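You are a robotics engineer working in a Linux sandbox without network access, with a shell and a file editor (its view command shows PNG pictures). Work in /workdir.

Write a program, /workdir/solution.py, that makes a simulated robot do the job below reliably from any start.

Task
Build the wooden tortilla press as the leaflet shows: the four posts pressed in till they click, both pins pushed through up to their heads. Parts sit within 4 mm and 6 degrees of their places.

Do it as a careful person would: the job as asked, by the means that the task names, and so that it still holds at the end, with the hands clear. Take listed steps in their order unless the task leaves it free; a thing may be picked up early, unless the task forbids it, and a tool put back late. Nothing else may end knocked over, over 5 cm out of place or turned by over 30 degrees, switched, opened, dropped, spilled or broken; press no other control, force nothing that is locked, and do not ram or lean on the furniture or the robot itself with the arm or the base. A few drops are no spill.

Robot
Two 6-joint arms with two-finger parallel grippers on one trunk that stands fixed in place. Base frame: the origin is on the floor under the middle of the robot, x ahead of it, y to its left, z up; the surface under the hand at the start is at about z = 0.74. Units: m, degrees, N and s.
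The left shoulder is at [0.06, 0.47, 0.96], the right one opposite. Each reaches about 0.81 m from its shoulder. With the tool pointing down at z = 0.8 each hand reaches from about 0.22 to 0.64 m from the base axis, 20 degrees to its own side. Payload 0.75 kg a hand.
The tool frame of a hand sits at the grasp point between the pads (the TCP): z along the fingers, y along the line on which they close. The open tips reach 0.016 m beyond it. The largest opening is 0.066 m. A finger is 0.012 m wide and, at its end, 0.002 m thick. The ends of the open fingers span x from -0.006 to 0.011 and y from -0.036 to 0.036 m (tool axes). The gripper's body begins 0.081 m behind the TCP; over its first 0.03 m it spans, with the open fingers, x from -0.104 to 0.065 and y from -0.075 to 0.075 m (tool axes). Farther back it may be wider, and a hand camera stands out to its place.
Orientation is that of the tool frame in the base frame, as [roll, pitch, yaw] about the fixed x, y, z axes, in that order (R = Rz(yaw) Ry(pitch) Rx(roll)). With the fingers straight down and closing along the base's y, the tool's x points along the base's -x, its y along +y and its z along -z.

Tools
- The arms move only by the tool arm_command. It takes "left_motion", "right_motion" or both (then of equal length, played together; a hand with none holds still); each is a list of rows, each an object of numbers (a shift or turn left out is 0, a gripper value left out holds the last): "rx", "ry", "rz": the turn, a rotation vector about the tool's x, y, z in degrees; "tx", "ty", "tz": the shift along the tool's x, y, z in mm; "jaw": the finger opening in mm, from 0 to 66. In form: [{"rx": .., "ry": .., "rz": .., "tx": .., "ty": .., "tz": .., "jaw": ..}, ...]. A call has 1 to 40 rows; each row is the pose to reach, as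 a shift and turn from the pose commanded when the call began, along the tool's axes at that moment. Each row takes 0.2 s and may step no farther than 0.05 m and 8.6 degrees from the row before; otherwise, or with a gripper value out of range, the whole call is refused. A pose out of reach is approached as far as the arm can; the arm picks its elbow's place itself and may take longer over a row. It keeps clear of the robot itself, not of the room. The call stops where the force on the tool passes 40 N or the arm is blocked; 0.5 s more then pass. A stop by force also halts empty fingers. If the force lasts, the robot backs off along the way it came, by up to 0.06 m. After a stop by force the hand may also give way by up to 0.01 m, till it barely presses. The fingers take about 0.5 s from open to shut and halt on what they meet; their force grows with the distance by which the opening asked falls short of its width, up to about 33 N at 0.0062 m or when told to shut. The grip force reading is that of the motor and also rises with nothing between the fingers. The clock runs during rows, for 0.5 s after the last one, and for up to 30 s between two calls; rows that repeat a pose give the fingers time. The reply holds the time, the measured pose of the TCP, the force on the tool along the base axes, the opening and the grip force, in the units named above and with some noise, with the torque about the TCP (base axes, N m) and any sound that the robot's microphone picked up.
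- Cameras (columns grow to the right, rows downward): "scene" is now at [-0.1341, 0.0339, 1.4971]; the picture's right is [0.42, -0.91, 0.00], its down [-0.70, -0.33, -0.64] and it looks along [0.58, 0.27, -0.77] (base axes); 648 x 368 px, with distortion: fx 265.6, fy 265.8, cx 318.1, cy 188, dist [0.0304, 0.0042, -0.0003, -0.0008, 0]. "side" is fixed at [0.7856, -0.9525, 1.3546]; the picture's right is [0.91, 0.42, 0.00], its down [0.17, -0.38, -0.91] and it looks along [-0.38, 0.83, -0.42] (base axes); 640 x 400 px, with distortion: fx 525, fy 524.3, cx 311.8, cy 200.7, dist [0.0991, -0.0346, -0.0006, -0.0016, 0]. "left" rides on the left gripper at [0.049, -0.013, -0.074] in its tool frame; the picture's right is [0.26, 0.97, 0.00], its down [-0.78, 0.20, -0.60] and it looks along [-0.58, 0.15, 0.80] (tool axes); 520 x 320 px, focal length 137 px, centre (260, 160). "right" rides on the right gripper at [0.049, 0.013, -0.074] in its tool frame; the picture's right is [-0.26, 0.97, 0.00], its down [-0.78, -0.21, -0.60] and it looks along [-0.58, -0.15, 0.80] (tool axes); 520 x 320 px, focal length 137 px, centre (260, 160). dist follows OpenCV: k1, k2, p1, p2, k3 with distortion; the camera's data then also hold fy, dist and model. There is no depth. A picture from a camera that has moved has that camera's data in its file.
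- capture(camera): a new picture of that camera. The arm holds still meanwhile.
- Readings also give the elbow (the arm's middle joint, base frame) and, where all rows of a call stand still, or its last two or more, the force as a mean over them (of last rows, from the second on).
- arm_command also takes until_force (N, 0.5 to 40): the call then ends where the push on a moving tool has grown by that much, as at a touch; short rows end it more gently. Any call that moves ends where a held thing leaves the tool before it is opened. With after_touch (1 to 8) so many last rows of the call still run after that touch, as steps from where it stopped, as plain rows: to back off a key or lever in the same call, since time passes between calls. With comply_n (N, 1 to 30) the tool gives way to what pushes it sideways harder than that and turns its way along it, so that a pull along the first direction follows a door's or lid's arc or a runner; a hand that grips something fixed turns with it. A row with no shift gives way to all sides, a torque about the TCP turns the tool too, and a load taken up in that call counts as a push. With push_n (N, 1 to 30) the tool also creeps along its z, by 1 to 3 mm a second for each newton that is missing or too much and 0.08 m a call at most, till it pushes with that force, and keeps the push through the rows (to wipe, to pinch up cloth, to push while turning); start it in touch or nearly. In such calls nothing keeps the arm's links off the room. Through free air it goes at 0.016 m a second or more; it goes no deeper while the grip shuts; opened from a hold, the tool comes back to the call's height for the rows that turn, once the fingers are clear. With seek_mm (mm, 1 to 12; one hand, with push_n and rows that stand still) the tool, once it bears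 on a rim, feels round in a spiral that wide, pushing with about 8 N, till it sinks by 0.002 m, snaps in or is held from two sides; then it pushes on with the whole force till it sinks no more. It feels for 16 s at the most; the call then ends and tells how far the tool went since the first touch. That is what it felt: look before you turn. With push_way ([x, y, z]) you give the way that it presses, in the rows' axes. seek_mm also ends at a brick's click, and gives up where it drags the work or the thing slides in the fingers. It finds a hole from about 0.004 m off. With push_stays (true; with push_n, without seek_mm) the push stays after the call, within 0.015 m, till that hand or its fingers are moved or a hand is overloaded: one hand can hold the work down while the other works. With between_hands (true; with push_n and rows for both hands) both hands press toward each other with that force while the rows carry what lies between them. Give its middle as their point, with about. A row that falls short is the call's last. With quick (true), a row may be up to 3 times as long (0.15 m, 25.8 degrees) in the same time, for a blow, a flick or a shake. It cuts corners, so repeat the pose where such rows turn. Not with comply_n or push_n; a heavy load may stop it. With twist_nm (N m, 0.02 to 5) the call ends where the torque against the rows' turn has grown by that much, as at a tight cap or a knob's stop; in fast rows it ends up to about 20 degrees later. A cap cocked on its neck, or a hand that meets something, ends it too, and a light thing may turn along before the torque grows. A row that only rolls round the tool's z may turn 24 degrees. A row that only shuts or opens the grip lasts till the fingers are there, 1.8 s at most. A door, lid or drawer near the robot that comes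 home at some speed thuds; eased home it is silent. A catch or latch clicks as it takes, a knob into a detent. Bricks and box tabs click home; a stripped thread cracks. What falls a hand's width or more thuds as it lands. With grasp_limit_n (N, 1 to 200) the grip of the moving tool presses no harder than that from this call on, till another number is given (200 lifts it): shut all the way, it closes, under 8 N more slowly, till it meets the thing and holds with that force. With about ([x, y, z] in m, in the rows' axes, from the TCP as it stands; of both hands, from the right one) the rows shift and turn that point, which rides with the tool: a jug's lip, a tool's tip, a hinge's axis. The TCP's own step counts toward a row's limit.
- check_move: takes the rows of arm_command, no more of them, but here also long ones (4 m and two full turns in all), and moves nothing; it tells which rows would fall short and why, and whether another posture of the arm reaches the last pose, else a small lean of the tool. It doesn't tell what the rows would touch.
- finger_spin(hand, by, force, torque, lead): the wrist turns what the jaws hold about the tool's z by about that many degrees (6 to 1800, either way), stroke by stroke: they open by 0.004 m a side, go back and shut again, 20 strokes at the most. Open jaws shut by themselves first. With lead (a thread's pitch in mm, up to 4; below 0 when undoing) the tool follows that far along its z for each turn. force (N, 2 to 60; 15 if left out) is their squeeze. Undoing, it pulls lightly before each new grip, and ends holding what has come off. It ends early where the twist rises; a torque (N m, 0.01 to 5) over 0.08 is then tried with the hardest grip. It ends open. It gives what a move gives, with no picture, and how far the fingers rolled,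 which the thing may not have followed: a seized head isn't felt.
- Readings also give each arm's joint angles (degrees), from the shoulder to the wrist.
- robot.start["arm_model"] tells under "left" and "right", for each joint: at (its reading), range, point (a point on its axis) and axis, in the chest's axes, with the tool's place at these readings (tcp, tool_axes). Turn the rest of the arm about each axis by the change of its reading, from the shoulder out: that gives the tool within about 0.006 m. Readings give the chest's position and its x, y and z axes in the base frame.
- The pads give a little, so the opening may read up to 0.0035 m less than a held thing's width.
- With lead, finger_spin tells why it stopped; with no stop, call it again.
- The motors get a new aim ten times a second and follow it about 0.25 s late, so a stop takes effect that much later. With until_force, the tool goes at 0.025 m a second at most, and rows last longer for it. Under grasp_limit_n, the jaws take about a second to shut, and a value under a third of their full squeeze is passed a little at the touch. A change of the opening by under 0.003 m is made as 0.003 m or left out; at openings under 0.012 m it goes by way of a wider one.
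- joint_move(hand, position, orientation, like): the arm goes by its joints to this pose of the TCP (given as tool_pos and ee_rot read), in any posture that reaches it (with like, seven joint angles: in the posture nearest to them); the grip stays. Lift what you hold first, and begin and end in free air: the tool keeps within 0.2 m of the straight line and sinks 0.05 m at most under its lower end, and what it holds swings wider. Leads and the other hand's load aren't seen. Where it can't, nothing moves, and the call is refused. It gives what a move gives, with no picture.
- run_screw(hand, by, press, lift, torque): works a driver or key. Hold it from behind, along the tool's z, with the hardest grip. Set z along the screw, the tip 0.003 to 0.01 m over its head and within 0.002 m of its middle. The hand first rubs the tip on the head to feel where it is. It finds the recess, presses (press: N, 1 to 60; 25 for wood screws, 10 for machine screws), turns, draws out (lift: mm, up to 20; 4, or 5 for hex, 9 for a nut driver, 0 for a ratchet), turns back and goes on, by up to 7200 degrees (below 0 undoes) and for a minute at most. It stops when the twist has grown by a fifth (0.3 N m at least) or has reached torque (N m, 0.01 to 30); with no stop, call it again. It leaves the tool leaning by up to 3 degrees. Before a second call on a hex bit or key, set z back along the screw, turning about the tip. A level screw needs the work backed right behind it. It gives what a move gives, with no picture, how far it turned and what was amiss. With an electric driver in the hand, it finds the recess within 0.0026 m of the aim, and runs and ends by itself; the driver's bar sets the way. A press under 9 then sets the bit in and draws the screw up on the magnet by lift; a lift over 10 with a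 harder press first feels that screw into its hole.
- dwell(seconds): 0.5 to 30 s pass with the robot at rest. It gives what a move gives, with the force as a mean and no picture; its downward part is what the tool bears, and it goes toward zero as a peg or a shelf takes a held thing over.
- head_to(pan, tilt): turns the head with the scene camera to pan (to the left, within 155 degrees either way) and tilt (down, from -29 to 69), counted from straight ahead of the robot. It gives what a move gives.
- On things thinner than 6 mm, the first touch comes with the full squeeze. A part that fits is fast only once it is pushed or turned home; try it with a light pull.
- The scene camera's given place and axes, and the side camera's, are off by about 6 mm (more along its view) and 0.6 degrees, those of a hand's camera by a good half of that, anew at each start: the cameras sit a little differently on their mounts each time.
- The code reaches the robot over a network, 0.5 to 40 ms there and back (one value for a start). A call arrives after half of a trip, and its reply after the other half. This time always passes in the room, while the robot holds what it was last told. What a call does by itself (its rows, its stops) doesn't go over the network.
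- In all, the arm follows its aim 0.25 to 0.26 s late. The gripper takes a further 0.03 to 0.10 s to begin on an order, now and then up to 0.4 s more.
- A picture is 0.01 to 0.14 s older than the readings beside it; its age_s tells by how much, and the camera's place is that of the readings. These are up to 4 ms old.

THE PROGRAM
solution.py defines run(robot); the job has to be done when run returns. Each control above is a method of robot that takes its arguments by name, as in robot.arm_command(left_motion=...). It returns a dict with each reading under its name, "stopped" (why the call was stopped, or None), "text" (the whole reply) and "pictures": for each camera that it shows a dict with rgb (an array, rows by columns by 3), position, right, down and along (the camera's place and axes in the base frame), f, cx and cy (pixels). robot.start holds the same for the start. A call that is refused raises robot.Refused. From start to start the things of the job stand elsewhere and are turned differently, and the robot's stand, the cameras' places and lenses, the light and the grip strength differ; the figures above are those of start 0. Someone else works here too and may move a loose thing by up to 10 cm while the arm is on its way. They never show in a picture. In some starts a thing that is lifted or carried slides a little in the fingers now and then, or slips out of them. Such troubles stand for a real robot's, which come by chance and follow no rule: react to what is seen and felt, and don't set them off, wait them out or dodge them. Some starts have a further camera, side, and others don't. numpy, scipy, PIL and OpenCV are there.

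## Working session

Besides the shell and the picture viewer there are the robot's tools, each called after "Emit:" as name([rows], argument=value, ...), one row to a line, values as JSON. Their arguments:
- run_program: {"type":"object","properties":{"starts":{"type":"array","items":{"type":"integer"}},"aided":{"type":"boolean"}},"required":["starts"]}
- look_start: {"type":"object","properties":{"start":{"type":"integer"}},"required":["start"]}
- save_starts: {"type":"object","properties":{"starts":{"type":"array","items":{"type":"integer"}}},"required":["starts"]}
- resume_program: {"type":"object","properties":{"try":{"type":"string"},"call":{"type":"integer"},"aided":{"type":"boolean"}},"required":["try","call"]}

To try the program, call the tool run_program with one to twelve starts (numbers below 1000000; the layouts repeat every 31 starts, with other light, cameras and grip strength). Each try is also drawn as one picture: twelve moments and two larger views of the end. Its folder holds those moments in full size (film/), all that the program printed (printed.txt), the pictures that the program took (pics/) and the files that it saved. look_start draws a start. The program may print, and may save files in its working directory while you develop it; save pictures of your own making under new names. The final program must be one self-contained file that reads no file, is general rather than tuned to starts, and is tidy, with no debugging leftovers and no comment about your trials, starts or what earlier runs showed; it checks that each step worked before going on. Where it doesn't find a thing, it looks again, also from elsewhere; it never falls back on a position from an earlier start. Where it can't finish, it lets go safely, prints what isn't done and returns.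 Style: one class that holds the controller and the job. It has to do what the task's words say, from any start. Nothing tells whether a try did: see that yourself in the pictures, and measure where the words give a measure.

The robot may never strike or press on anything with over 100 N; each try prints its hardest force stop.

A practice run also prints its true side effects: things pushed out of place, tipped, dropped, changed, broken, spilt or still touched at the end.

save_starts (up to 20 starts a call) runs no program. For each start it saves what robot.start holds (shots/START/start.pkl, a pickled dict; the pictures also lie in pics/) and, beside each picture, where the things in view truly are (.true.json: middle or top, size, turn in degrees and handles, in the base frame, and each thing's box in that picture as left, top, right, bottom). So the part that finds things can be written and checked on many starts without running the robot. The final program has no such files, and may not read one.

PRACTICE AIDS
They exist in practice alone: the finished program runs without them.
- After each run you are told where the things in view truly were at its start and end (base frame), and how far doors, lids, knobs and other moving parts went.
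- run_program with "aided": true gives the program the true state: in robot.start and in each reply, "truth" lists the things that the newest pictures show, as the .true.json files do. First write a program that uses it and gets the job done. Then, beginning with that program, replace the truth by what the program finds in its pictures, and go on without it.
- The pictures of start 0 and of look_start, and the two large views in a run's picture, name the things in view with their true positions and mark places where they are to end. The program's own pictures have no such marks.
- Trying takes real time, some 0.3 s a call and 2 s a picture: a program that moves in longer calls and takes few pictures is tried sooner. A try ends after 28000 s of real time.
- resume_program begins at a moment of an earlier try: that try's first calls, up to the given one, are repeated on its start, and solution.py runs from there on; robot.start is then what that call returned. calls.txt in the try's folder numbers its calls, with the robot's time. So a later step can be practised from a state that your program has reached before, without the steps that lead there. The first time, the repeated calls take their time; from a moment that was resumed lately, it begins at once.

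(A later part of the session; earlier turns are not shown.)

```bash
cd /workdir; cat src/a_geom.py src/b_shapes.py src/bb_steps.py
```

```text
"""Builds the wooden tortilla press with two arms.

One Kalman filter holds the poses of all things and the errors of the arms and cameras. It is fed by fitting the
edges of solid models to the pictures. Grasps, handovers and paths are searched for on that estimate.
Lengths are in metres and angles in degrees, except in the shapes, which are drawn in millimetres.
"""
from functools import lru_cache
from types import SimpleNamespace as Record

import cv2
import numpy as np
from scipy.linalg import block_diag
from scipy.ndimage import gaussian_filter
from scipy.spatial import ConvexHull
from scipy.spatial.transform import Rotation

MM = 0.001
TABLE = 0.74
X, Y, Z = np.eye(3)
norm = np.linalg.norm


# ---------------------------------------------------------------- poses

def shift(*offset):
    """The pose(s) that only shift, given as x, y, z or as an array of vectors."""
    offset = np.asarray(offset if len(offset) == 3 else offset[0], float)
    pose = np.tile(np.eye(4), offset.shape[:-1] + (1, 1))
    pose[..., :3, 3] = offset
    return pose


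def turn(axis, degrees):
    """The pose(s) that only turn about a unit axis."""
    angle = np.radians(degrees)[..., None, None]
    cross = np.zeros((4, 4))
    cross[:3, :3] = np.cross(np.eye(3), axis)
    return np.eye(4) + np.sin(angle) * cross + (1 - np.cos(angle)) * (cross @ cross)


def frame(y_axis, z_axis, origin=(0, 0, 0)):
    pose = shift(origin)
    pose[:3, :3] = np.c_[np.cross(y_axis, z_axis), y_axis, z_axis]
    return pose


def inverse(pose):
    result = pose.copy()
    result[..., :3, :3] = np.swapaxes(pose[..., :3, :3], -1, -2)
    result[..., :3, 3:] = -result[..., :3, :3] @ pose[..., :3, 3:]
    return result


def apply(pose, points):
    return points @ np.swapaxes(pose[..., :3, :3], -1, -2) + pose[..., None, :3, 3]


def from_twist(twist):
    """A pose from a shift and a rotation vector in radians."""
    pose = shift(twist[:3])
    pose[:3, :3] = cv2.Rodrigues(np.array(twist[3:], float))[0]
    return pose


def to_twist(pose):
    return np.r_[pose[:3, 3], Rotation.from_matrix(pose[:3, :3]).as_rotvec()]


def adjoint(pose):
    rotation = pose[:3, :3]
    return np.block([[rotation, np.cross(np.eye(3), pose[:3, 3]) @ rotation], [np.zeros((3, 3)), rotation]])


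def spread(millimetres, degrees):
    """The covariance of a twist with these standard deviations."""
    return np.diag(np.r_[np.ones(3) * millimetres * MM, np.ones(3) * np.radians(degrees)] ** 2)


def unit(vector):
    return vector / (norm(vector, axis=-1, keepdims=True) + 1e-12)


def angle_between(a, b):
    return np.degrees(np.arccos(np.clip((a * b).sum(-1), -1, 1)))


# ---------------------------------------------------------------- the arms

SHOULDERS = {"left": np.array([0.06, 0.47, 0.96]), "right": np.array([0.06, -0.47, 0.96])}
UPPER_ARM, ELBOW_SET, FOREARM, HAND = 0.30585, 11.227, 0.3, 0.1998
JOINT_AXES = (Z, Y, Y, Z, Y, Z)
LINKS = (shift(0, 0, 0), shift(0, 0, 0), shift(UPPER_ARM * turn(Y, ELBOW_SET)[:3, 2]), shift(0, 0, 0),
         shift(0, 0, FOREARM), shift(0, 0, 0))
STIFFNESS = np.radians([43, 265, 227, 10, 37, 10.4])
JOINT_RANGE = np.array([[-175, -104, 2, -175, -105, -175], [175, 70, 178, 175, 126, 175.0]])


def chain(side, joints):
    """The frames of the six joints and of the tool."""
    frames, pose = [], shift(SHOULDERS[side])
    for i, (link, axis) in enumerate(zip(LINKS, JOINT_AXES)):
        pose = pose @ link @ turn(axis, joints[..., i])
        frames.append(pose)
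    return frames + [pose @ shift(0, 0, HAND)]


def joint_torques(frames, point, force):
    """The torque about each joint of a force at a point of the hand."""
    return np.array([joint[:3, :3] @ axis @ np.cross(point - joint[:3, 3], force)
                     for joint, axis in zip(frames, JOINT_AXES)])


def telling(side, joints):
    """A matrix that keeps the part of a change of the joints which shows at the tool."""
    frames = chain(side, joints)
    axes = np.array([joint[:3, :3] @ axis for joint, axis in zip(frames, JOINT_AXES)])
    moves = np.c_[np.radians(np.cross(axes, frames[6][:3, 3] - np.array(frames)[:6, :3, 3])) / MM, 3 * axes]
    return np.linalg.solve(moves @ moves.T + 1.5 * np.eye(6), moves @ moves.T)


def gravity_torques(frames, payload):
    """The torque of the arm's weight and of a payload about each joint."""
    places = [frames[2][:3, 3], frames[4][:3, 3], (frames[4][:3, 3] + frames[6][:3, 3]) / 2, frames[6][:3, 3]]
    weights = 9.81 * np.array([1.0, 0.7, 0.7, payload])
    return np.array([frames[i][:3, :3] @ JOINT_AXES[i] @ np.cross(weights @ (places - frames[i][:3, 3]) if i < 2 else
                                                                  weights[1:] @ (places[1:] - frames[i][:3, 3]), -Z)
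                     for i in range(6)])


def hand_camera_mount(side):
    way = 1 if side == "left" else -1
    pose = shift(0.0487, -0.0128 * way, -0.0742)
    pose[:3, :3] = Rotation.from_matrix([[0.2561 * way, -0.7752, -0.5774], [0.9666, 0.2049 * way, 0.1538 * way],
                                         [-0.0009 * way, -0.5975, 0.8018]]).as_matrix()
    return pose


def postures(side, tool):
    """The joint angles that reach the tool pose(s), for both ways to bend the wrist; NaN out of reach."""
    wrist = tool[..., :3, 3] - HAND * tool[..., :3, 2] - SHOULDERS[side]
    waist = np.degrees(np.arctan2(wrist[..., 1], wrist[..., 0]))
    cosine = ((wrist ** 2).sum(-1) - UPPER_ARM ** 2 - FOREARM ** 2) / (2 * UPPER_ARM * FOREARM)
    bend = np.arccos(np.where(np.abs(cosine) < 1, cosine, np.nan))
    lean = (np.arctan2(norm(wrist[..., :2], axis=-1), wrist[..., 2])
            - np.arctan2(FOREARM * np.sin(bend), UPPER_ARM + FOREARM * cosine))
    shoulder, elbow = np.degrees(lean) - ELBOW_SET, np.degrees(bend) + ELBOW_SET
    rest = turn(Y, -shoulder - elbow) @ turn(Z, -waist) @ tool
    pitch = np.degrees(np.arccos(np.clip(rest[..., 2, 2], -1, 1)))
    return np.stack([np.stack([waist, shoulder, elbow,
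                               np.degrees(np.arctan2(way * rest[..., 1, 2], way * rest[..., 0, 2])), way * pitch,
                               np.degrees(np.arctan2(way * rest[..., 2, 1], -way * rest[..., 2, 0]))], -1)
                     for way in (1, -1)], -2)


def strain(joints):
    """How awkward a posture is: grows near the joints' stops and near straight joints, infinite beyond."""
    room = np.minimum(joints - JOINT_RANGE[0], JOINT_RANGE[1] - joints)
    room = np.concatenate([(room - [3, 1.5, 3, 5, 4, 5]) / [10, 5, 10, 20, 12, 15],
                           (joints[..., 2:3] - ELBOW_SET - 13) / 22, (np.abs(joints[..., 4:5]) - 10) / 20], -1)
    cost = (2 * np.clip(1 - room, 0, 1) ** 2).sum(-1) + (joints[..., 3] / 110) ** 2 + 0.3 * (joints[..., 4] < 0)
    return np.where((room > 0).all(-1), cost, np.inf)


# ---------------------------------------------------------------- shapes

COLOURS = dict(table=(205, 165, 115), brown=(180, 108, 70), green=(70, 170, 70), red=(235, 65, 65),
               yellow=(250, 215, 60), pine=(245, 215, 155), beech=(225, 188, 122), hole=(45, 25, 18),
               pine_hole=(110, 75, 40), green_hole=(18, 45, 16), red_hole=(70, 14, 12),
               black=(45, 42, 45), steel=(240, 235, 228), robot=(35, 33, 35),
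               green_dot=(90, 200, 90), red_dot=(240, 90, 90), paper=(235, 235, 235))


def box(x0, x1, y0, y1, z0, z1):
    return [(x, y, z) for x in (x0, x1) for y in (y0, y1) for z in (z0, z1)]


def arc(u, v, radius, start=0, end=360, pieces=16):
    angles = np.radians(np.linspace(start, end, pieces + 1))
    return list(zip(u + radius * np.cos(angles), v + radius * np.sin(angles)))


def along_y(profile, *ys):
    return [(x, y, z) for x, z in profile for y in ys]


def make_solid(corners, colour):
    """A convex solid with its planes and with samples of its edges: place, way, both normals, length."""
    corners = np.unique(np.round(np.array(corners, float) * MM, 7), axis=0)
    hull = ConvexHull(corners)
    planes = hull.equations[np.unique(np.round(hull.equations, 4), axis=0, return_index=True)[1]]
    samples = []
    for i, face in enumerate(hull.simplices):
        for k, j in enumerate(hull.neighbors[i]):
            normals = hull.equations[[i, j], :3]
            a, b = corners[np.delete(face, k)]
            length = norm(b - a)
            if j > i and normals[0] @ normals[1] < 0.9995 and length > 1.2 * MM:
                count = int(np.clip(round(length / (1.5 * MM)), 1, 100))
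                samples += [np.r_[a + (b - a) * (n + 0.5) / count, (b - a) / length, normals.ravel(), length / count]
                            for n in range(count)]
    return Record(corners=corners, planes=planes, colour=COLOURS[colour], edges=np.array(samples),
                  faces=corners[hull.simplices], normals=hull.equations[:, :3])


def make_model(*parts, creases=True):
    """What a camera sees of a thing: a set of coloured convex solids, with or without the edges within a colour."""
    solids = [make_solid(*part) for part in parts]
    most = max(len(solid.planes) for solid in solids)
    corners = np.vstack([solid.corners for solid in solids])
    middle = (corners.min(0) + corners.max(0)) / 2
    return Record(planes=np.array([solid.planes[np.arange(most) % len(solid.planes)] for solid in solids]),
                  colours=np.array([solid.colour for solid in solids], float),
                  edges=np.vstack([solid.edges for solid in solids]),
                  owner=np.concatenate([[i] * len(solid.edges) for i, solid in enumerate(solids)]),
                  corners=corners, middle=middle, radius=norm(corners - middle, axis=1).max(), creases=creases,
                  solids=solids)


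def surface(model, count=400):
    """Points spread over the outside of a model, with their normals, their solids and the area of each."""
    faces, normals = (np.vstack([getattr(solid, name) for solid in model.solids]) for name in ("faces", "normals"))
    owners = np.concatenate([[i] * len(solid.faces) for i, solid in enumerate(model.solids)])
    areas = np.cumsum(norm(np.cross(faces[:, 1] - faces[:, 0], faces[:, 2] - faces[:, 0]), axis=1) / 2)
    index = np.searchsorted(areas, (np.arange(count) + 0.5) / count * areas[-1])
    points = np.einsum("nk,nkc->nc", np.random.default_rng(0).dirichlet(np.ones(3), count), faces[index])
    beyond = model.planes[..., :3] @ (points + 1e-5 * normals[index]).T + model.planes[..., 3:]
    outside = (beyond.max(1) > 0).all(0)
    return Record(points=points[outside], normals=normals[index][outside], solids=owners[index][outside],
                  area=areas[-1] / count)


def make_blocks(*bounds):
    """What a thing takes up: boxes, each as its pose and half sizes."""
    return [(shift(np.reshape(b, (3, 2)).mean(1) * MM), np.diff(np.reshape(b, (3, 2))).ravel() * MM / 2)
            for b in bounds]


def skin(blocks, step):
    """Points on the faces of boxes."""
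    points = []
    for pose, half in blocks:
        grid = np.stack(np.meshgrid(*[np.linspace(-1, 1, int(np.ceil(2 * h / step)) + 1) for h in half]), -1)
        grid = grid.reshape(-1, 3)
        points.append(apply(pose, grid[np.abs(grid).max(1) == 1] * half))
    return np.vstack(points)


def placed(pose, blocks):
    return [(pose @ own, half) for own, half in blocks]


def distances(points, blocks, limit=0.03):
    """Each point's distance from the nearest box, negative inside, and at most the limit."""
    flat = points.reshape(-1, 3).astype(np.float32)
    result = np.full(len(flat), limit, np.float32)
    if len(flat):
        columns = np.ascontiguousarray(flat.T)
        low, high = columns.min(1), columns.max(1)
        for pose, half in blocks:
            middle, extent = pose[:3, 3], np.abs(pose[:3, :3]) @ half + limit
            if (middle + extent > low).all() and (middle - extent < high).all():
                near = np.flatnonzero(np.logical_and.reduce(
                    [np.abs(columns[i] - np.float32(middle[i])) < extent[i] for i in range(3)]))
                beyond = np.abs(pose[:3, :3].T @ (columns[:, near] - middle[:, None])) - half[:, None]
                gap = norm(np.maximum(beyond, 0), axis=0) + np.minimum(beyond.max(0), 0)
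                result[near] = np.minimum(result[near], gap)
    return result.reshape(points.shape[:-1])


PAD = np.array([(x, 0, z) for z in range(-7, 16, 2) for x in range(-5, 14, 2)
                if -1 - 0.18 * (16 - z) <= x <= 9 + 0.22 * (16 - z)]) * MM
TIP, WIDEST = np.array([4, 0, 16]) * MM, 66 * MM


def make_grips(axis, width, face, points, angles=range(0, 360, 15)):
    """Tool poses that close along the axis at these points of a face, each with its width and its weakness."""
    low, high = (np.reshape(face, (3, 2)) * MM).T
    grips = []
    for point in np.array(points) * MM:
        for angle in angles:
            approach = turn(axis, angle)[:3, :3] @ (-Y if axis[2] else -Z)
            for depth in (4 * MM, 10 * MM):
                for way in (1, -1):
                    pose = frame(way * axis, approach, point + depth * approach) @ shift(-TIP)
                    pad = apply(pose, PAD)
                    area = ((pad >= low) & (pad <= high)).all(1).sum() * 4
                    if area >= 48:
                        grips.append((pose, width * MM, 90 / area))
    return grips


def make_shape(parts, bounds, grips=(), symmetry=(Z, 1), lead=(0, 0, 0), centre=(0, 0, 0), mass=0.0,
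               blur=(0.25, 0.2), lies=((X, 0),), wobble=(0.3, 0.2), hole=None):
    """A kind of thing. Its lead is the point that has to find its place; its centre is that of its mass; its blur is
    how far off it may seem to be; it lies turned in one of the given ways, to within its wobble."""
    blocks = make_blocks(*bounds)
    shape = Record(model=make_model(*parts), blocks=blocks, mass=mass, blur=spread(*blur), wobble=wobble, hole=hole,
                   symmetries=turn(symmetry[0], np.arange(symmetry[1]) * 360 / symmetry[1]),
                   lead=np.array(lead) * MM, centre=np.array(centre) * MM)
    shape.holders = ("base", "board", "plate", "rest") if 0 < mass < 0.2 else ()
    shape.surface, shape.skin = surface(shape.model), skin(blocks, 14 * MM if grips else 40 * MM)
    shape.lies = np.array([turn(*way) @ shift(-shape.model.middle) for way in lies])
    shape.lies[:, 2, 3] -= apply(shape.lies, shape.model.corners)[..., 2].min(1)
    if grips:
        poses, widths, weakness = map(np.array, zip(*grips))
        leverage = norm(apply(poses, PAD).mean(1) - shape.centre, axis=1) * mass * 250
        shape.grips = (shape.symmetries[:, None] @ poses).reshape(-1, 4, 4)
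        shape.widths, shape.weakness = (np.tile(a, symmetry[1]) for a in (widths, weakness + leverage))
    return shape


def make_post(hole, tenon, colour, holds):
    points = [(0, 0, z) for z in holds]
    return make_shape(
        [(along_y(arc(0, hole, 14.7, 0, 180, 8) + [(-14.7, 0), (14.7, 0)], -7.15, 7.15), colour),
         (box(-tenon, tenon, -4.2, 4.2, -16, 0.5), "pine"),
         (along_y(arc(0, hole, 4, pieces=12), -7.18, 7.18), colour + "_hole")],
        [(-15, 15, -7.3, 7.3, 0, hole + 8), (-10, 10, -7.3, 7.3, hole, hole + 15), (-tenon, tenon, -4.2, 4.2, -16, 0)],
        make_grips(X, 30, (-1, 1, -6.5, 6.5, 0, hole + 2), points)
        + make_grips(Y, 14.6, (-14, 14, -1, 1, 0, hole + 12), points + [(0, 0, hole + 2)]),
        (Z, 2), lead=(0, 0, -16), centre=(0, 0, hole / 2 + 3), mass=0.0004 * hole, lies=((X, 90), (Y, 90), (X, 0)),
        wobble=(0.4, 0.7), hole=hole * MM)


HINGE, POST_Y, POST_HALF = 101.7, 23.5, 7.3
LOW_HOLE, HIGH_HOLE, RIB_TOP = 31, 80, 46
SHAPES = {
    "base": make_shape(
        [(box(-130, 130, -85, 85, -22, 0), "brown")]
        + [(box(x - half, x + half, y - 4.6, y + 4.6, -1, 0.03), "hole")
           for x, half in ((-HINGE, 7.25), (HINGE, 10.6)) for y in (-POST_Y, POST_Y)]
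        + [([(u, v, z) for u, v in arc(x, y, 9) for z in (-1, 0.03)], colour)
           for x, colour in ((-HINGE, "green_dot"), (HINGE, "red_dot")) for y in (-60, 60)],
        [(-130, 130, -85, 85, -22, 0)]),
    "plate": make_shape(
        [(box(-85, 85, -85, 85, 0, 15.5), "brown"),
         (along_y(arc(-HINGE, LOW_HOLE, 14.7, 90, 270, 8) + [(78, 15), (78, 45.7)], -15, 15), "brown"),
         (box(-15.2, 15.2, -5.1, 5.1, 45, 45.73), "hole"),
         (along_y(arc(-HINGE, LOW_HOLE, 4.3, pieces=12), -15.03, 15.03), "hole")],
        [(-85, 85, -85, 85, 0, 16), (-117, 78, -15, 15, 16, RIB_TOP)],
        make_grips(Y, 30, (-100, 76, -1, 1, 16, RIB_TOP), [(x, 0, 31) for x in (-15, -6, 3)], range(-45, 46, 15)),
        lead=(-HINGE, 0, LOW_HOLE), centre=(-6, 0, 15), mass=0.4),
    "short post": make_post(LOW_HOLE, 7.1, "green", (7, 16, 24)),
    "tall post": make_post(HIGH_HOLE, 10.6, "red", (9, 25, 42, 58, 72)),
    "block": make_shape(
        [(box(-29.75, 29.75, -14.75, 14.75, 0.25, 21.75), "yellow"),
         (box(-14.5, 14.5, -4.5, 4.5, -12, 0.5), "pine")],
        [(-30, 30, -15, 15, 0, 22), (-14.5, 14.5, -4.5, 4.5, -12, 0)],
        make_grips(Y, 30, (-29, 29, -1, 1, 1, 21), [(x, 0, 12) for x in (-20, -10, 0, 10, 20)])
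        + make_grips(Z, 22, (-29, 29, -14, 14, 10, 12), [(x, 0, 11) for x in (-25, 25)])
        + make_grips(X, 60, (-1, 1, -14, 14, 1, 21), [(0, 0, 12)]),
        (Z, 2), lead=(0, 0, -12), centre=(0, 0, 10), mass=0.03,
        lies=((X, 0), (X, 90), (X, 180), (X, 49), (X, 20), (Y, 20), (Y, 38), (Y, 90)), wobble=(1, 2)),
    "lever": make_shape(
        [(along_y(arc(0, 0, 12, -90, 90, 8) + [(-161, 12), (-161, -12)], -15, 15), "beech"),
         ([(x, u, v) for x, r in ((-160, 8.6), (-215, 11.8), (-226, 11), (-232, 7), (-234, 3))
           for u, v in arc(0, 0, r)], "beech"),
         (along_y(arc(0, 0, 4.3, pieces=12), -15.03, 15.03), "pine_hole")],
        [(-161, 12, -15, 15, -12, 12), (-234, -161, -12, 12, -12, 12)],
        make_grips(Y, 30, (-160, 5, -1, 1, -11, 11), [(-x, 0, 0) for x in range(30, 151, 20)], range(-60, 61, 15))
        + make_grips(Z, 24, (-160, 5, -14, 14, -1, 1), [(-x, 0, 0) for x in (50, 100, 150)], range(-45, 46, 15)),
        (X, 2), centre=(-98, 0, 0), mass=0.1, lies=((X, 0), (X, 90))),
    "pin": make_shape(
        [(along_y(arc(0, 0, 9.2), -15.7, 0), "black"),
         (along_y(arc(0, 0, 3.9), -1, 70) + along_y(arc(0, 0, 1.8), 77, 78), "steel")],
        [(-8.5, 8.5, -16, 0, -8.5, 8.5), (-3.7, 3.7, 0, 78, -3.7, 3.7)],
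        make_grips(X, 18.5, (-1, 1, -16, 0, -4, 4), [(0, -8, 0), (0, -11, 0)], range(-60, 61, 15))
        + make_grips(X, 7.8, (-1, 1, 0, 69, -3, 3), [(0, y, 0) for y in (14, 27, 36, 45, 58)], range(-45, 46, 15)),
        (Y, 24), lead=(0, 78, 0), centre=(0, 27, 0), mass=0.035, blur=(0.6, 1.0), lies=((X, 0), (X, -4)),
        wobble=(1, 1)),
    "board": make_shape(
        [(box(-110, 110, -60, 60, -20, 0), "pine")]
        + [(box(x - half, x + half, y - 5.3, y + 5.3, -1, 0.03), "pine_hole")
           for x, y, half in ((-75, -30, 7.6), (0, -30, 7.6), (70, -30, 15.7), (-40, 35, 11.1), (40, 35, 11.1))],
        [(-110, 110, -60, 60, -20, 0)]),
    "rest": make_shape(
        [(box(-70, 70, -35, 35, 0, 5), "beech")] + [(box(-60, 60, y - 4.8, y + 4.8, 4, 18), "beech") for y in (-20, 25)],
        [(-70, 70, -35, 35, 0, 5)] + [(-60, 60, y - 4.8, y + 4.8, 0, 25) for y in (-20, 25)]),
    "leaflet": make_shape(
        [([(x, y, z) for x in (-210, 210) for y, z in ((-96, 0), (-94, 0), (50, 265), (52, 264))], "paper")],
        [(-210, 210, -96 + 0.54 * z, 96, 0, z + 30) for z in range(0, 265, 30)], blur=(3, 1), wobble=(2, 1)),
}

PLATFORM = (-250, 170, -650, 650, 783, 833)
PLATFORM_MODEL, PLATFORM_BLOCKS = make_model((box(*PLATFORM), "robot")), make_blocks(PLATFORM)

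# A finger's sections as z, least x, greatest x and thickness; the gripper's body; both in the tool's frame.
FINGER = ((15.85, -1.05, 8.9, 0.15), (-15, -6.6, 15.8, 11.7))
FINGER_ROOM = ((16, -2, 10, 2), (0, -6, 12.5, 8), (-15, -12, 16, 14), (-30, -20, 21, 21), (-50, -28, 32, 24),
               (-78, -21, 25, 22))
BODY = ((-33, 25, -75, 75, -105, -77), (25, 62, -20, 20, -92, -72), (-104, -30, -24, 24, -130, -90),
        (-35, 35, -35, 35, -230, -105))


def finger_corners(sections, way):
    return [(x, way * y, z) for z, x0, x1, thick in sections for x in (x0, x1) for y in (0, thick)]


def finger_skin():
    heights = np.r_[16:-8:-3, -8:-79:-7]
    sections = [np.interp(-heights, *(np.array(FINGER_ROOM)[:, [0, i]] * [-1, 1]).T) for i in (1, 2, 3)]
    return np.array([(x, y, z) for z, x0, x1, thick in zip(heights, *sections)
                     for x in np.linspace(x0, x1, 4) for y in (0, thick)]) * MM


FINGERTIP_MODELS = [make_model((finger_corners(FINGER, way), "robot"), creases=False) for way in (1, -1)]
KNUCKLE_MODELS = [make_model((finger_corners(((-14, -7.5, 16, 12), (-34, -13, 26, 22), (-44, -17, 32, 24),
                                              (-54, -21, 32, 24), (-78, -21, 25, 24)), way), "robot"))
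                  for way in (1, -1)]
BODY_MODEL = make_model(*[(box(*bounds), "robot") for bounds in BODY])
LIMB_BOUNDS = (-30, 30, -35, 35, -30, 330)
LIMB_MODEL, LIMB_BLOCKS = make_model((box(*LIMB_BOUNDS), "robot")), make_blocks(LIMB_BOUNDS)
BODY_BLOCKS = make_blocks(*BODY)
FINGER_BLOCKS = [make_blocks(*[(lower[1], lower[2], *sorted((0, way * lower[3])), lower[0], upper[0])
                               for upper, lower in zip(FINGER_ROOM, FINGER_ROOM[1:])]) for way in (1, -1)]
FINGER_SKIN, BODY_SKIN = finger_skin(), skin(BODY_BLOCKS, 30 * MM)
SKIN_MARGIN = np.clip(-0.08 * np.r_[FINGER_SKIN[:, 2], FINGER_SKIN[:, 2], BODY_SKIN[:, 2]] - 0.002, 0, 0.01)


def gripper_skin(opening):
    """Points on the gripper for the given opening(s)."""
    finger = FINGER_SKIN + np.multiply.outer(opening, Y / 2)[..., None, :]
    return np.concatenate([finger, finger * [1, -1, 1], np.broadcast_to(BODY_SKIN, finger.shape[:-2] + BODY_SKIN.shape)], -2)


def hidden(points):
    """How far points, given in the tool's frame, are beyond the view of its camera or behind the fingers."""
    bearing = np.degrees(np.arctan2(points[..., 0] - 0.0487, points[..., 2] + 0.0742))
    return np.clip((bearing - 5) / 12, 0, 1) + np.clip((-27 - bearing) / 8, 0, 1)


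def gripper_blocks(opening):
    return (BODY_BLOCKS + placed(shift(0, opening / 2, 0), FINGER_BLOCKS[0])
            + placed(shift(0, -opening / 2, 0), FINGER_BLOCKS[1]))


def make_field(blocks, bounds, cell):
    """A quick way to the distance of points from boxes."""
    low, high = np.reshape(bounds, (3, 2)).T * MM
    axes = [np.arange(a, b, cell) for a, b in zip(low, high)]
    table = distances(np.stack(np.meshgrid(*axes, indexing="ij"), -1), blocks, 0.012)
    return lambda *point: table[tuple(((point[i] - np.float32(low[i] - cell / 2)) / np.float32(cell)).astype(np.int32)
                                      .clip(0, len(axes[i]) - 1) for i in range(3))]


SWEPT_FINGER = make_field(FINGER_BLOCKS[0] + placed(shift(0, 0.004, 0), FINGER_BLOCKS[0])
                          + placed(shift(0, 0.008, 0), FINGER_BLOCKS[0]), (-44, 48, -14, 48, -94, 31), MM)
SOLID_BODY = make_field(BODY_BLOCKS, (-120, 80, 0, 92, -250, -55), 3 * MM)


def handovers(shape, grip, width):
    """What it costs to hand the part over from this grip to each of the shape's grips."""
    relative = (inverse(grip) @ shape.grips).astype(np.float32)
    apart = np.degrees(np.arccos(relative[:, 2, 2].clip(-1, 1)))
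    gap = np.where(apart > 55, shape.leeway, 0)
    finger = FINGER_SKIN + 0.008 * Y * (FINGER_SKIN[:, 1:2] > 0)
    for taken in np.unique(shape.widths):
        points = np.vstack([(finger + Y * taken / 2) * [1, way, 1] for way in (1, -1)] + [BODY_SKIN])
        for thin in (23, 1):
            rows = np.flatnonzero((shape.widths == taken) & (gap > 2.5 * MM))
            some = np.c_[points, np.ones(len(points))][::thin].T.astype(np.float32)
            x, y, z = (relative[rows, i] @ some for i in range(3))
            room = np.minimum(SWEPT_FINGER(x, np.abs(y) - np.float32(width / 2), z), SOLID_BODY(x, np.abs(y), z) - 0.003)
            gap[rows] = np.minimum(gap[rows], room.min(1))
    cost = 2 + ((apart - 105) / 50) ** 2 + 4 * np.maximum(1 - gap / 0.009, 0) ** 2
    return np.where(gap > 2.5 * MM, cost, np.inf).astype(np.float32)


def handover_table(shape):
    """The handovers from each grip, without its like ones. A heavy part is not handed over."""
    if not hasattr(shape, "table"):
        own = len(shape.grips) // len(shape.symmetries)
        points = apply(shape.grips[:own], gripper_skin(np.minimum(shape.widths[:own] + 0.016, WIDEST)))
        leeway = 2 * (distances(points, shape.blocks) - SKIN_MARGIN).min(1) * (shape.mass < 0.2)
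        shape.leeway = np.tile(leeway, len(shape.symmetries))
        shape.table = np.array([handovers(shape, *grip) for grip in zip(shape.grips[:own], shape.widths)])
    return shape.table


def make_step(name, kind, place, way, hover, rim, tilt, sight, host="base", short=0, probe=1.3, tolerance=2.0,
              joins=None):
    """A part's place on its host and the way it goes in; from how far off it starts and where its lead meets the
    rim; how well a tilted hand does for it and how much it matters to see its lead; by how much it is first left
    short of its place; how far aside it is tried, and how far aside it may end; what it joins to the posts."""
    place = shift(np.array(place) * MM)
    return Record(name=name, kind=kind, host=host, place=place, entered=shift(-way * short * MM) @ place, way=way,
                  hover=hover * MM, rim=rim * MM, tilt=tilt, sight=sight, short=short * MM, probe=probe * MM,
                  tolerance=tolerance * MM, joins=joins, slot=kind not in ("plate", "lever"))


def pin_step(joins, x, z):
    return make_step(f"pin of the {joins}", "pin", (x, -POST_Y - POST_HALF, z), Y, 45, 26, 45, 0, short=52, probe=2.8,
                     joins=joins)


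STEPS = (
    [make_step(f"{colour} post {n + 1}", kind, (x, y, 0), -Z, 45, 16, 25, 1.5)
     for colour, kind, x in (("green", "short post", -HINGE), ("red", "tall post", HINGE))
     for n, y in enumerate((-POST_Y, POST_Y))]
    + [make_step("top plate", "plate", (0, 0, 0), -Z, 110, 30, 40, 0, tolerance=2.5),
       pin_step("plate", -HINGE, LOW_HOLE),
       make_step("pressure block", "block", (0, 0, RIB_TOP), -Z, 45, 12, 35, 1, host="plate", tolerance=3),
       make_step("lever", "lever", (HINGE, 0, HIGH_HOLE), -Z, 55, 27, 40, 0),
       pin_step("lever", HINGE, HIGH_HOLE)])
UNDER_LUG = 58 * MM  # a pin that has farther than this to go has not got into the plate's lug or the lever
```

```bash
cd /workdir; cat src/d_sense.py src/e_find.py
```

```text
# ---------------------------------------------------------------- the controller and the job

# An arm's errors: joint offsets, give per N m, a part that changes from posture to posture, the shoulder's shift.
LOCAL, STAND = slice(12, 18), slice(18, 21)
LOCAL_ERROR = np.array([0.05, 0.05, 0.07, 0.12, 0.12, 0.15])
ARM_ERROR = np.r_[[1.5, 1.5, 2, 3, 3, 3], [1e-4, 0.12, 0.25, 0.8, 0.8, 1e-4], LOCAL_ERROR, [4 * MM] * 3]
GOOD_SHARE, SURE_SHARE = 0.45, 0.65
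DRAG_COST = 2.5
PATIENCE = 14
PARKED, STANDING_BY = np.array([0, -28, 95, 0, 85, 0.0]), np.array([0, -12, 95, 0, 85, 0.0])
INVENTORY = ("base", "plate", "leaflet", "board", "tall post", "tall post", "short post", "short post", "block",
             "rest", "lever", "pin", "pin")
FIXTURES = ("leaflet", "board", "rest")
LARGE = ("base", "plate") + FIXTURES


def among(body, bodies):
    return any(body is each for each in bodies)


def is_held(thing):
    return hasattr(thing.parent, "joints")


class Setback(Exception):
    """Something did not go as planned; the step is worth another try."""


TROUBLES = (Setback, ArithmeticError, LookupError, ValueError, cv2.error)  # a search or a fit may also break down


class PressBuilder:
    def __init__(self, robot):
        self.robot = robot
        self.covariance = np.zeros((0, 0))
        self.bodies, self.things, self.arms, self.cameras = [], [], {}, {}
        self.lenses, self.viewpoints, self.clicks, self.job = robot.start["pictures"], [], 0, None
        self.table = np.array([[0.0, -1.0], [1.0, 1.0]])
        for side in SHOULDERS:
            self.arms[side] = Record(
                side=side, errors=np.zeros(len(ARM_ERROR)), states=self.add_states(np.diag(ARM_ERROR ** 2)),
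                joints=None, aim=None, way=np.zeros(6), lag=np.array([0, -0.6, -0.3, 0, 0, 0.0]),
                play=np.array([0.3, 0.45, 0.35, 0.12, 0.15, 0.35]),
                held=None, width=0.0, mishaps=0, stopped=False, calibrated=False)
            self.cameras[side] = self.add_body(self.arms[side], hand_camera_mount(side), spread((2, 2, 4), 0.35))
        head = Record(parent=None, pose=np.eye(4), states=None)
        self.cameras["scene"] = self.add_body(head, np.eye(4), spread((6, 6, 11), 0.6))
        for kind in INVENTORY:
            self.things.append(self.add_body(None, np.eye(4), spread(1, 1), kind=kind, shape=SHAPES[kind], found=False,
                                             sure=False, seen=False, absent=False, missed=0, tried=[], drags=0,
                                             step=None, done=False))
        self.base = self.first("base")
        self.note(robot.start)

    # ------------------------------------------------------------ the estimate

    def add_states(self, covariance):
        first = len(self.covariance)
        self.covariance = block_diag(self.covariance, covariance)
        return np.arange(first, len(self.covariance))

    def add_body(self, parent, pose, covariance, **more):
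        self.bodies.append(Record(parent=parent, pose=pose, states=self.add_states(covariance), **more))
        return self.bodies[-1]

    def other(self, arm):
        return self.arms["left" if arm.side == "right" else "right"]

    def error_basis(self, arm, joints):
        """How the joints' true angles depend on the arm's errors."""
        torques = gravity_torques(chain(arm.side, joints), arm.held.shape.mass if arm.held else 0)
        return np.c_[np.eye(6), np.diag(torques), np.eye(6), np.zeros((6, 3))]

    def arm_frames(self, arm):
        frames = chain(arm.side, arm.joints + arm.basis @ arm.errors)
        return shift(arm.errors[STAND]) @ np.array(frames)

    def pose(self, body):
        """Where an arm's tool, a camera or a thing is in the room."""
        if body is None:
            return np.eye(4)
        return self.arm_frames(body)[-1] if hasattr(body, "joints") else self.pose(body.parent) @ body.pose

    def jacobian(self, body):
        """How the body's twist depends on the filter's states."""
        result = np.zeros((6, len(self.covariance)))
        if hasattr(body, "joints"):
            frames = self.arm_frames(body)
            back = inverse(frames[-1])
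            axes = np.array([adjoint(back @ joint)[:, 3:] @ axis for joint, axis in zip(frames, JOINT_AXES)])
            result[:, body.states] = np.radians(axes.T) @ body.basis
            result[:3, body.states[STAND]] = back[:3, :3]
        elif body is not None:
            result = adjoint(inverse(body.pose)) @ self.jacobian(body.parent)
            if body.states is not None:
                result[:, body.states] += np.eye(6)
        return result

    def relative(self, body, reference):
        """The body's pose as seen from the reference, and the jacobian of its twist."""
        pose = inverse(self.pose(reference)) @ self.pose(body)
        return pose, self.jacobian(body) - adjoint(inverse(pose)) @ self.jacobian(reference)

    def doubt(self, body, reference):
        jacobian = self.relative(body, reference)[1]
        return jacobian @ self.covariance @ jacobian.T

    def measure(self, body, reference, pose, information, slope, floor):
        """Takes in a measured pose of the body as seen from the reference."""
        soften = np.linalg.inv(np.eye(6) + information @ floor)
        information, slope = soften @ information, soften @ slope
        done = np.zeros(len(self.covariance))
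        for _ in range(3):
            present, jacobian = self.relative(body, reference)
            miss = to_twist(inverse(present) @ pose) + jacobian @ done
            cross = self.covariance @ jacobian.T
            gain = cross @ np.linalg.inv(np.eye(6) + information @ jacobian @ cross)
            change = gain @ (information @ miss + slope) - done
            done += change
            for arm in self.arms.values():
                arm.errors += change[arm.states]
            for each in self.bodies:
                each.pose = each.pose @ from_twist(change[each.states])
            if norm(jacobian @ change) < 0.01:
                break
        self.covariance -= gain @ information @ cross.T
        self.covariance = (self.covariance + self.covariance.T) / 2

    def loosen(self, body, covariance):
        self.covariance[np.ix_(body.states, body.states)] += covariance

    def put(self, body, parent, pose, covariance):
        """Forgets what was known of the body and sets it anew."""
        body.parent, body.pose = parent, pose
        self.covariance[body.states] = self.covariance[:, body.states] = 0
        self.loosen(body, covariance)

    def attach(self, body, parent):
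        """From now on the body moves with this parent."""
        pose, jacobian = self.relative(body, parent)
        cross = jacobian @ self.covariance
        self.covariance[body.states], self.covariance[:, body.states] = cross, cross.T
        self.covariance[np.ix_(body.states, body.states)] = cross @ jacobian.T
        body.parent, body.pose = parent, pose

    def note(self, reply):
        """Takes in the readings of a reply."""
        self.clicks += "heard: snap" in reply["text"]
        for side, arm in self.arms.items():
            tool = shift(reply[side + "_tool_pos"])
            tool[:3, :3] = Rotation.from_euler("xyz", reply[side + "_ee_rot"], degrees=True).as_matrix()
            sense = -1 if side == "left" else 1
            coarse = np.delete(reply[side + "_joint angles"], 2) * [sense, 1, 1, sense, 1, sense]
            joints = min(postures(side, tool), key=lambda each: np.abs(each - coarse).max())
            joints = joints if np.abs(joints - coarse).max() < 1 else coarse
            if arm.joints is not None and np.abs(joints - arm.joints).max() > 0.1:
                keep = 0.9 * np.exp(-np.abs(joints - arm.joints).max() / 20)
                local = arm.states[LOCAL]
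                arm.errors[LOCAL] *= keep
                self.covariance[local] *= keep
                self.covariance[:, local] *= keep
                self.covariance[local, local] += (1 - keep ** 2) * LOCAL_ERROR ** 2
            arm.joints, arm.basis = joints, self.error_basis(arm, joints)
            arm.opening, arm.force = reply[side + "_gripper_width"], np.array(reply[side + "_wrist_force"])
        return reply

    # ------------------------------------------------------------ looking

    def middle(self, thing):
        return apply(self.pose(thing), thing.shape.model.middle[None])[0]

    def first(self, kind):
        return self.things[INVENTORY.index(kind)]

    def known(self):
        return [thing for thing in self.things if thing.found]

    def family(self, thing):
        """The thing and all that has been fitted to it."""
        return [thing] + [member for each in self.things if each.parent is thing for member in self.family(each)]

    def robot_scene(self, *without):
        scene = [(PLATFORM_MODEL, np.eye(4))]
        for arm in self.arms.values():
            frames = self.arm_frames(arm)
            fingers = [frames[-1] @ shift(0, way * arm.opening / 2, 0) for way in (1, -1)]
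            if not among(arm, without):
                scene += [(LIMB_MODEL, frames[1] @ turn(Y, ELBOW_SET)), (LIMB_MODEL, frames[3]), (BODY_MODEL, frames[-1]),
                          *zip(FINGERTIP_MODELS, fingers), *zip(KNUCKLE_MODELS, fingers)]
        return scene

    def scene(self, first, *without):
        """All that may show in a picture, beginning with the given thing, if any."""
        things = [first] * bool(first) + [thing for thing in self.known() if not among(thing, (first, *without))]
        return [(thing.shape.model, self.pose(thing)) for thing in things] + self.robot_scene(*without)

    def photograph(self, name):
        reply = self.robot.capture(camera=name)
        picture = dict(reply["pictures"][name], camera=self.cameras[name])
        self.clicks += "heard: snap" in reply["text"]
        if name not in self.arms:
            picture["camera"].parent.pose = stated_pose(picture)
        return picture

    def look(self, name, *focus):
        """Takes a picture and learns from it."""
        self.study(self.photograph(name), focus)

    def study(self, picture, focus=()):
        """Fits to the picture all things that are not in doubt. A held pin is no use to its own hand's camera."""
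        camera, things = picture["camera"], self.known()
        scene = self.scene(None)
        for thing in self.things:
            thing.seen = thing.absent = False
        sighted = [(thing, outline(picture, self.pose(camera), scene, k)) for k, thing in enumerate(things)
                   if (thing.sure or among(thing, focus)) and not (thing.kind == "pin" and thing.parent is camera.parent)]
        sighted.sort(key=lambda each: (each[0].missed > 0, -len(each[1].pixels)))
        standing = [(thing, edges) for thing, edges in sighted if not is_held(thing) and len(edges.pixels) >= 10]
        guess = self.guess_camera(picture, standing) if standing else None
        for thing, edges in sighted:
            if len(edges.pixels) >= 10 or among(thing, focus):
                self.sight(picture, thing, among(thing, focus), None if is_held(thing) else guess)
                guess = None if thing.seen and not is_held(thing) and len(edges.pixels) > 60 else guess

    def guess_camera(self, picture, sighted):
        """Where a camera of doubtful pose is, judged by all that stands in its view; None if it is known well."""
        pose, doubt = self.pose(picture["camera"]), self.doubt(picture["camera"], sighted[0][0])
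        edges = Record(pixels=np.vstack([each.pixels for _, each in sighted]),
                       normals=np.vstack([each.normals for _, each in sighted]),
                       sides=np.hstack([each.sides for _, each in sighted]),
                       jacobian=np.vstack([-each.jacobian @ adjoint(inverse(self.pose(thing)) @ pose)
                                           for thing, each in sighted]))
        if np.median(norm(edges.jacobian @ root(doubt), axis=1)) < 2.5:
            return None
        return pose @ from_twist(search(picture, edges, root(doubt)))

    def sight(self, picture, thing, in_focus, guess=None):
        """Fits one thing to the picture. A thing in focus is also sought farther off, for it may have moved."""
        camera, scene = picture["camera"], self.scene(thing)
        self.loosen(thing, spread(0.03, 0.02))
        pose, doubt = self.pose(camera), self.doubt(thing, camera)
        if guess is not None:
            lever = adjoint(inverse(scene[0][1]) @ guess)
            pose, doubt = guess, self.doubt(thing, None) + lever @ spread(3, 0.7) @ lever.T
        doubt = 2 * doubt + thing.shape.blur
        result = fit(picture, pose, scene, 0, doubt)
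        if in_focus:
            freedom = self.freedom(thing)
            wider = fit(picture, pose, scene, 0, doubt + freedom)
            if wider and wider.share > GOOD_SHARE and (
                    not result or wider.share > result.share + 0.05 + 4 / wider.count):
                self.loosen(thing, freedom)
                result = wider
        if result and result.share > GOOD_SHARE + 2 / result.count:
            self.take_in(picture, thing, result)
        elif result and result.count > 40 and result.share < 0.35:
            thing.absent, thing.missed = True, thing.missed + 1
        return result

    def take_in(self, picture, thing, result):
        """Learns from a fit. How far off a thing is shows worst, and the more so the smaller it seems."""
        ray = unit(inverse(result.relative)[:3, 3] - thing.shape.model.middle)
        depth = 0.1 * norm(result.relative[:3, 3]) ** 2 / (picture["f"] * thing.shape.model.radius)
        floor = thing.shape.blur + block_diag(np.outer(ray, ray) * depth ** 2, np.zeros((3, 3)))
        self.measure(thing, picture["camera"], result.relative, result.information, result.slope, floor)
        thing.seen, thing.missed = True, 0

    def freedom(self, thing, millimetres=7, degrees=8, otherwise=(0.3, 0.5)):
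        """The covariance of a slide, between the fingers for a held thing and else level, and of what else it does."""
        if is_held(thing):
            axes = inverse(thing.pose) @ shift(0, 0, 0.006) @ turn(X, 90)
        else:
            axes = inverse(self.pose(thing)) @ shift(self.middle(thing))
        slide = spread((millimetres, millimetres, otherwise[0]), (otherwise[1], otherwise[1], degrees))
        return adjoint(axes) @ slide @ adjoint(axes).T

    def calibrate_mount(self, picture, arm):
        """Finds how a hand's camera sits on its mount from the fingertips in its picture."""
        camera = picture["camera"]
        for model, way in zip(FINGERTIP_MODELS, (1, -1)):
            finger = Record(parent=arm, pose=shift(0, way * arm.opening / 2, 0), states=None)
            scene = [(model, self.pose(finger))] + [each for each in self.robot_scene() if each[0] is not model]
            result = fit(picture, self.pose(camera), scene, 0, 2 * self.doubt(finger, camera))
            if result and result.share > 0.7:
                self.measure(finger, camera, result.relative, result.information, result.slope, spread(0.15, 0.7))


    # ------------------------------------------------------------ finding

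    def level(self, thing):
        """A function that gives the height of what the thing would lie on at some places."""
        holders = [each for each in self.known() if each is not thing and each.kind in thing.shape.holders]

        def height(places):
            result = np.full(len(places), TABLE)
            for holder in holders:
                own, half = placed(self.pose(holder), holder.shape.blocks)[0]
                above = (np.abs((places[:, :2] - own[:2, 3]) @ own[:2, :2]) < half[:2]).all(1)
                result[above] = np.maximum(result[above], own[2, 3] + half[2] + 0.01 * (holder.kind == "rest"))
            return result

        return height

    def laid(self, thing, pose):
        """The pose nearest to this one in which the thing lies on what is under it."""
        shape = thing.shape
        lies, middle = shape.lies, apply(pose, shape.model.middle[None])
        if thing.kind == "pin":
            rest = self.first("rest")
            lies = lies[:1] if distances(middle, placed(self.pose(rest), rest.shape.blocks))[0] < 0.02 else lies[1:]
        lies = (lies[:, None] @ shape.symmetries).reshape(-1, 4, 4)
        lie = lies[(lies[:, 2, :3] @ pose[2, :3]).argmax()]
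        turned = pose @ inverse(lie)
        yaw = np.degrees(np.arctan2(turned[1, 0] - turned[0, 1], turned[0, 0] + turned[1, 1]))
        return shift(np.r_[middle[0, :2], self.level(thing)(middle)]) @ turn(Z, yaw) @ lie

    def judge(self, view, maps, thing, pose, leaning=False):
        """Fits the thing to the picture from this pose on, and rates the outcome by its colours and its edges."""
        shape = thing.shape
        self.put(thing, None, pose, np.zeros((6, 6)))
        doubt = self.freedom(thing, 3, 5, (3, 9) if leaning else shape.wobble)
        doubt[:3, :3] += np.diag((0.05 * np.ptp(shape.model.corners, axis=0) * (np.abs(pose[2, :3]) < 0.1)) ** 2)
        result = fit(view.picture, view.camera, self.scene(thing), 0,
                     doubt + self.doubt(thing, view.picture["camera"]) / 4 + spread(1.2, 0.3), 6)
        if not result:
            return Record(score=0)
        pose = pose @ from_twist(result.twist)
        gap = distances(apply(pose, shape.skin), self.furniture(*self.family(thing))).min()
        sunk = TABLE - apply(pose, shape.model.corners)[:, 2].min()
        unlikely = gap < -0.012 or (leaning and (gap > 3 * MM or sunk > 2.5 * MM))
        colour = 0 if unlikely else max(exact_score(view, shape.model, maps, pose), 0)
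        return Record(pose=pose if leaning else self.laid(thing, pose), doubt=doubt, fit=result, share=result.share,
                      score=colour * (result.share + 0.05) ** 1.5)

    def detect(self, picture, thing, near=None):
        """Seeks the thing anew in a picture, near a point or anywhere. Gives how well it was met, 0 if not at all."""
        shape, before, close = thing.shape, self.pose(thing), among(picture["camera"].parent, self.arms.values())
        view = read_view(picture, self.pose(picture["camera"]), self.scene(None, *self.family(thing)), self.table)
        maps = evidence(view, shape.model)

        def allowed(places, margin):
            inside = within(self.table, places, margin + 0.03)
            return inside if near is None else inside & (norm(places[:, :2] - near[:2], axis=1) < 0.14 + margin)

        def best_of(poses, *more):
            options = [self.judge(view, maps, thing, pose) for pose in poses] + list(more)
            return max(options, key=lambda option: option.score, default=Record(score=0))

        best = best_of(suggest(view, shape, maps, self.level(thing), allowed, 8)
                       + [self.laid(thing, before)] * thing.found)
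        if best.score:
            middle, core = shift(apply(best.pose, np.array([shape.model.middle, shape.model.solids[0].corners.mean(0)])))
            best = best_of([pivot @ turn(Z, angle) @ inverse(pivot) @ best.pose for pivot, angle in
                            ((middle, 180), (core, 0), (core, 90), (core, 180), (core, 270))], best)
            if close and shape.holders and best.share < 0.75:
                leaning = self.judge(view, maps, thing, best.pose, leaning=True)
                best = leaning if leaning.score and leaning.share > best.share + 0.12 else best
        if best.score < (100 if close else 15) or best.share < (GOOD_SHARE if close else 0.35):
            self.put(thing, None, before, self.freedom(thing))
            return 0
        self.put(thing, None, best.pose, best.doubt)
        thing.found, thing.missed = True, 0
        if close or best.share > SURE_SHARE:
            self.loosen(thing, self.freedom(thing, 40, 20, (0, 0)))
            self.take_in(picture, thing, best.fit)
        return best.share

    def vagueness(self, arm, tool, thing):
        """How vague a picture from this pose of the tool would leave the place of the thing's lead."""
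        camera = self.cameras[arm.side]
        edges = outline(self.lenses[arm.side], tool @ camera.pose, self.scene(thing, arm), 0)
        doubt = np.linalg.inv(edges.jacobian.T @ edges.jacobian + np.linalg.inv(self.freedom(thing)))
        lever = adjoint(shift(-thing.shape.lead))[:3]
        return np.log(np.trace(lever @ doubt @ lever.T) + (0.4 * MM) ** 2)

    def inspect(self, arm, point, distance, thing=None, roll=None, gap=0.018):
        """Brings the hand's camera to where it sees the point well, and the thing if one is given, and takes a
        picture. Gives None where the arm can't get there."""
        tilt, lean, spin = np.array(np.meshgrid((0, 20, 35, 50, 65), np.arange(0, 360, 30), np.arange(0, 360, 20),
                                                indexing="ij")).reshape(3, -1)
        tools = (shift(point) @ turn(Z, lean) @ turn(Y, tilt) @ turn(Z, spin - lean) @ turn(X, 180)
                 @ shift(0, 0, -distance))
        cost, bends = self.reach(arm, tools[:, None])
        joints = np.nan_to_num(postures(arm.side, tools)[np.arange(len(tools)), bends])
        cost += ((tilt - 15) / 40) ** 2 + np.abs(joints - arm.joints).max(1) / 150
        if roll is not None:
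            cost += ((joints[:, 5] - roll) / 40) ** 2
        if thing:
            cost += 6 * hidden(apply(inverse(tools) @ self.pose(thing), thing.shape.skin)).mean(1)
        for earlier in self.viewpoints:
            cost += 2 * (norm(tools[:, :3] - earlier[:3], axis=(1, 2)) < 0.7)
        index = cost.reshape(-1, 18).argmin(1) + 18 * np.arange(len(cost) // 18)
        options = []
        for i in index[np.argsort(cost[index])][:np.isfinite(cost[index]).sum()]:
            goal = joints[i] - arm.basis @ arm.errors
            if len(options) < (20 if thing else 1) and self.path_room(arm, [goal, goal], WIDEST)[0].min() > gap:
                options.append((cost[i] + (self.vagueness(arm, tools[i], thing) if thing else 0), i))
        if not options:
            return None
        i = min(options)[1]
        self.travel(arm, tools[i], bends[i], None if arm.held else WIDEST)
        return self.photograph(arm.side)

    def close_up(self, point, distance, thing=None):
        """A picture of the point by the hand that is nearer to it, or else by the other."""
        for arm in sorted(self.arms.values(), key=lambda arm: norm(point - SHOULDERS[arm.side]) + 0.2 * bool(arm.held)):
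            if norm(point[:2] - self.pose(self.other(arm))[:2, 3]) < 0.35:
                self.stand_by(self.other(arm))
            for farther in (0, 0.08):
                picture = self.inspect(arm, point, distance + farther, thing)
                if picture:
                    return picture
        return None

    def overview(self):
        for arm in self.arms.values():
            self.park(arm)
        return self.photograph("scene")

    def confirm(self, thing):
        """Finds the thing anew in a close picture of where it seems to be."""
        for _ in range(3):
            near = self.middle(thing)
            picture = self.close_up(near, 0.05 + thing.shape.model.radius, thing)
            if not picture:
                break
            self.study(picture)
            share = self.detect(picture, thing, near)
            if not share:
                break
            if share > SURE_SHARE - 0.05 * len(self.viewpoints) and norm(self.middle(thing) - near) < 0.04:
                thing.sure = True
                break
            self.viewpoints.append(self.pose(picture["camera"].parent))
        self.viewpoints.clear()
        return thing.sure

    def search_pictures(self, thing):
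        """Pictures in which a missing part may show: of where it is likely, from the head, then of all the table."""
        likely = [self.middle(each) for each in self.known() if each is thing or (thing.kind, each.kind) == ("pin", "rest")]
        yield from (self.close_up(np.r_[point[:2], TABLE], 0.16) for point in likely[::-1])
        yield self.overview()
        spots = np.array([(x, y, TABLE) for x in np.linspace(self.table[0, 0] + 0.08, 0.7, 4)
                          for y in np.linspace(*self.table[:, 1] + (0.12, -0.15), 6)])
        start = likely[-1] if likely else np.zeros(3)
        yield from (self.close_up(spot, 0.17) for spot in spots[np.argsort(norm(spots - start, axis=1))])

    def locate(self, part):
        """Makes sure where a part is, looking ever farther afield."""
        part.sure = False
        if part.found and self.confirm(part):
            return
        for picture in filter(None, self.search_pictures(part)):
            self.study(picture)
            if self.detect(picture, part) and self.confirm(part):
                return
        part.found = False
        raise Setback(f"the {part.kind} is nowhere to be seen")

    def take_stock(self):
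        """Finds from the head all that is missing or has moved. Only large things are seen well enough from there."""
        picture = self.overview()
        self.study(picture)
        self.table = find_table(picture, self.pose(picture["camera"]))
        for thing in self.things:
            if thing.parent is None and (not thing.sure or thing.missed > 1) and thing.kind != "pin":
                thing.sure = self.detect(picture, thing) > SURE_SHARE and thing.kind in LARGE

    def survey(self):
        """Makes sure of every loose part that is in doubt."""
        for thing in self.things:
            if thing.kind not in FIXTURES and thing.parent is None and (not thing.sure or thing.missed > 1):
                self.locate(thing)

    def calibrate(self, arm):
        """Learns the arm's errors from how the large things look from several postures."""
        marks = sorted((thing for thing in self.things if thing.sure and thing.kind in LARGE and thing.kind != "leaflet"),
                       key=lambda thing: norm(self.middle(thing) - SHOULDERS[arm.side]))[:3]
        for thing, roll in zip(marks * 3, (0, 60, -60)):
            picture = self.inspect(arm, self.middle(thing), 0.18, roll=roll, gap=0.035)
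            if picture:
                self.study(picture)
        self.park(arm)
        arm.calibrated = True
```

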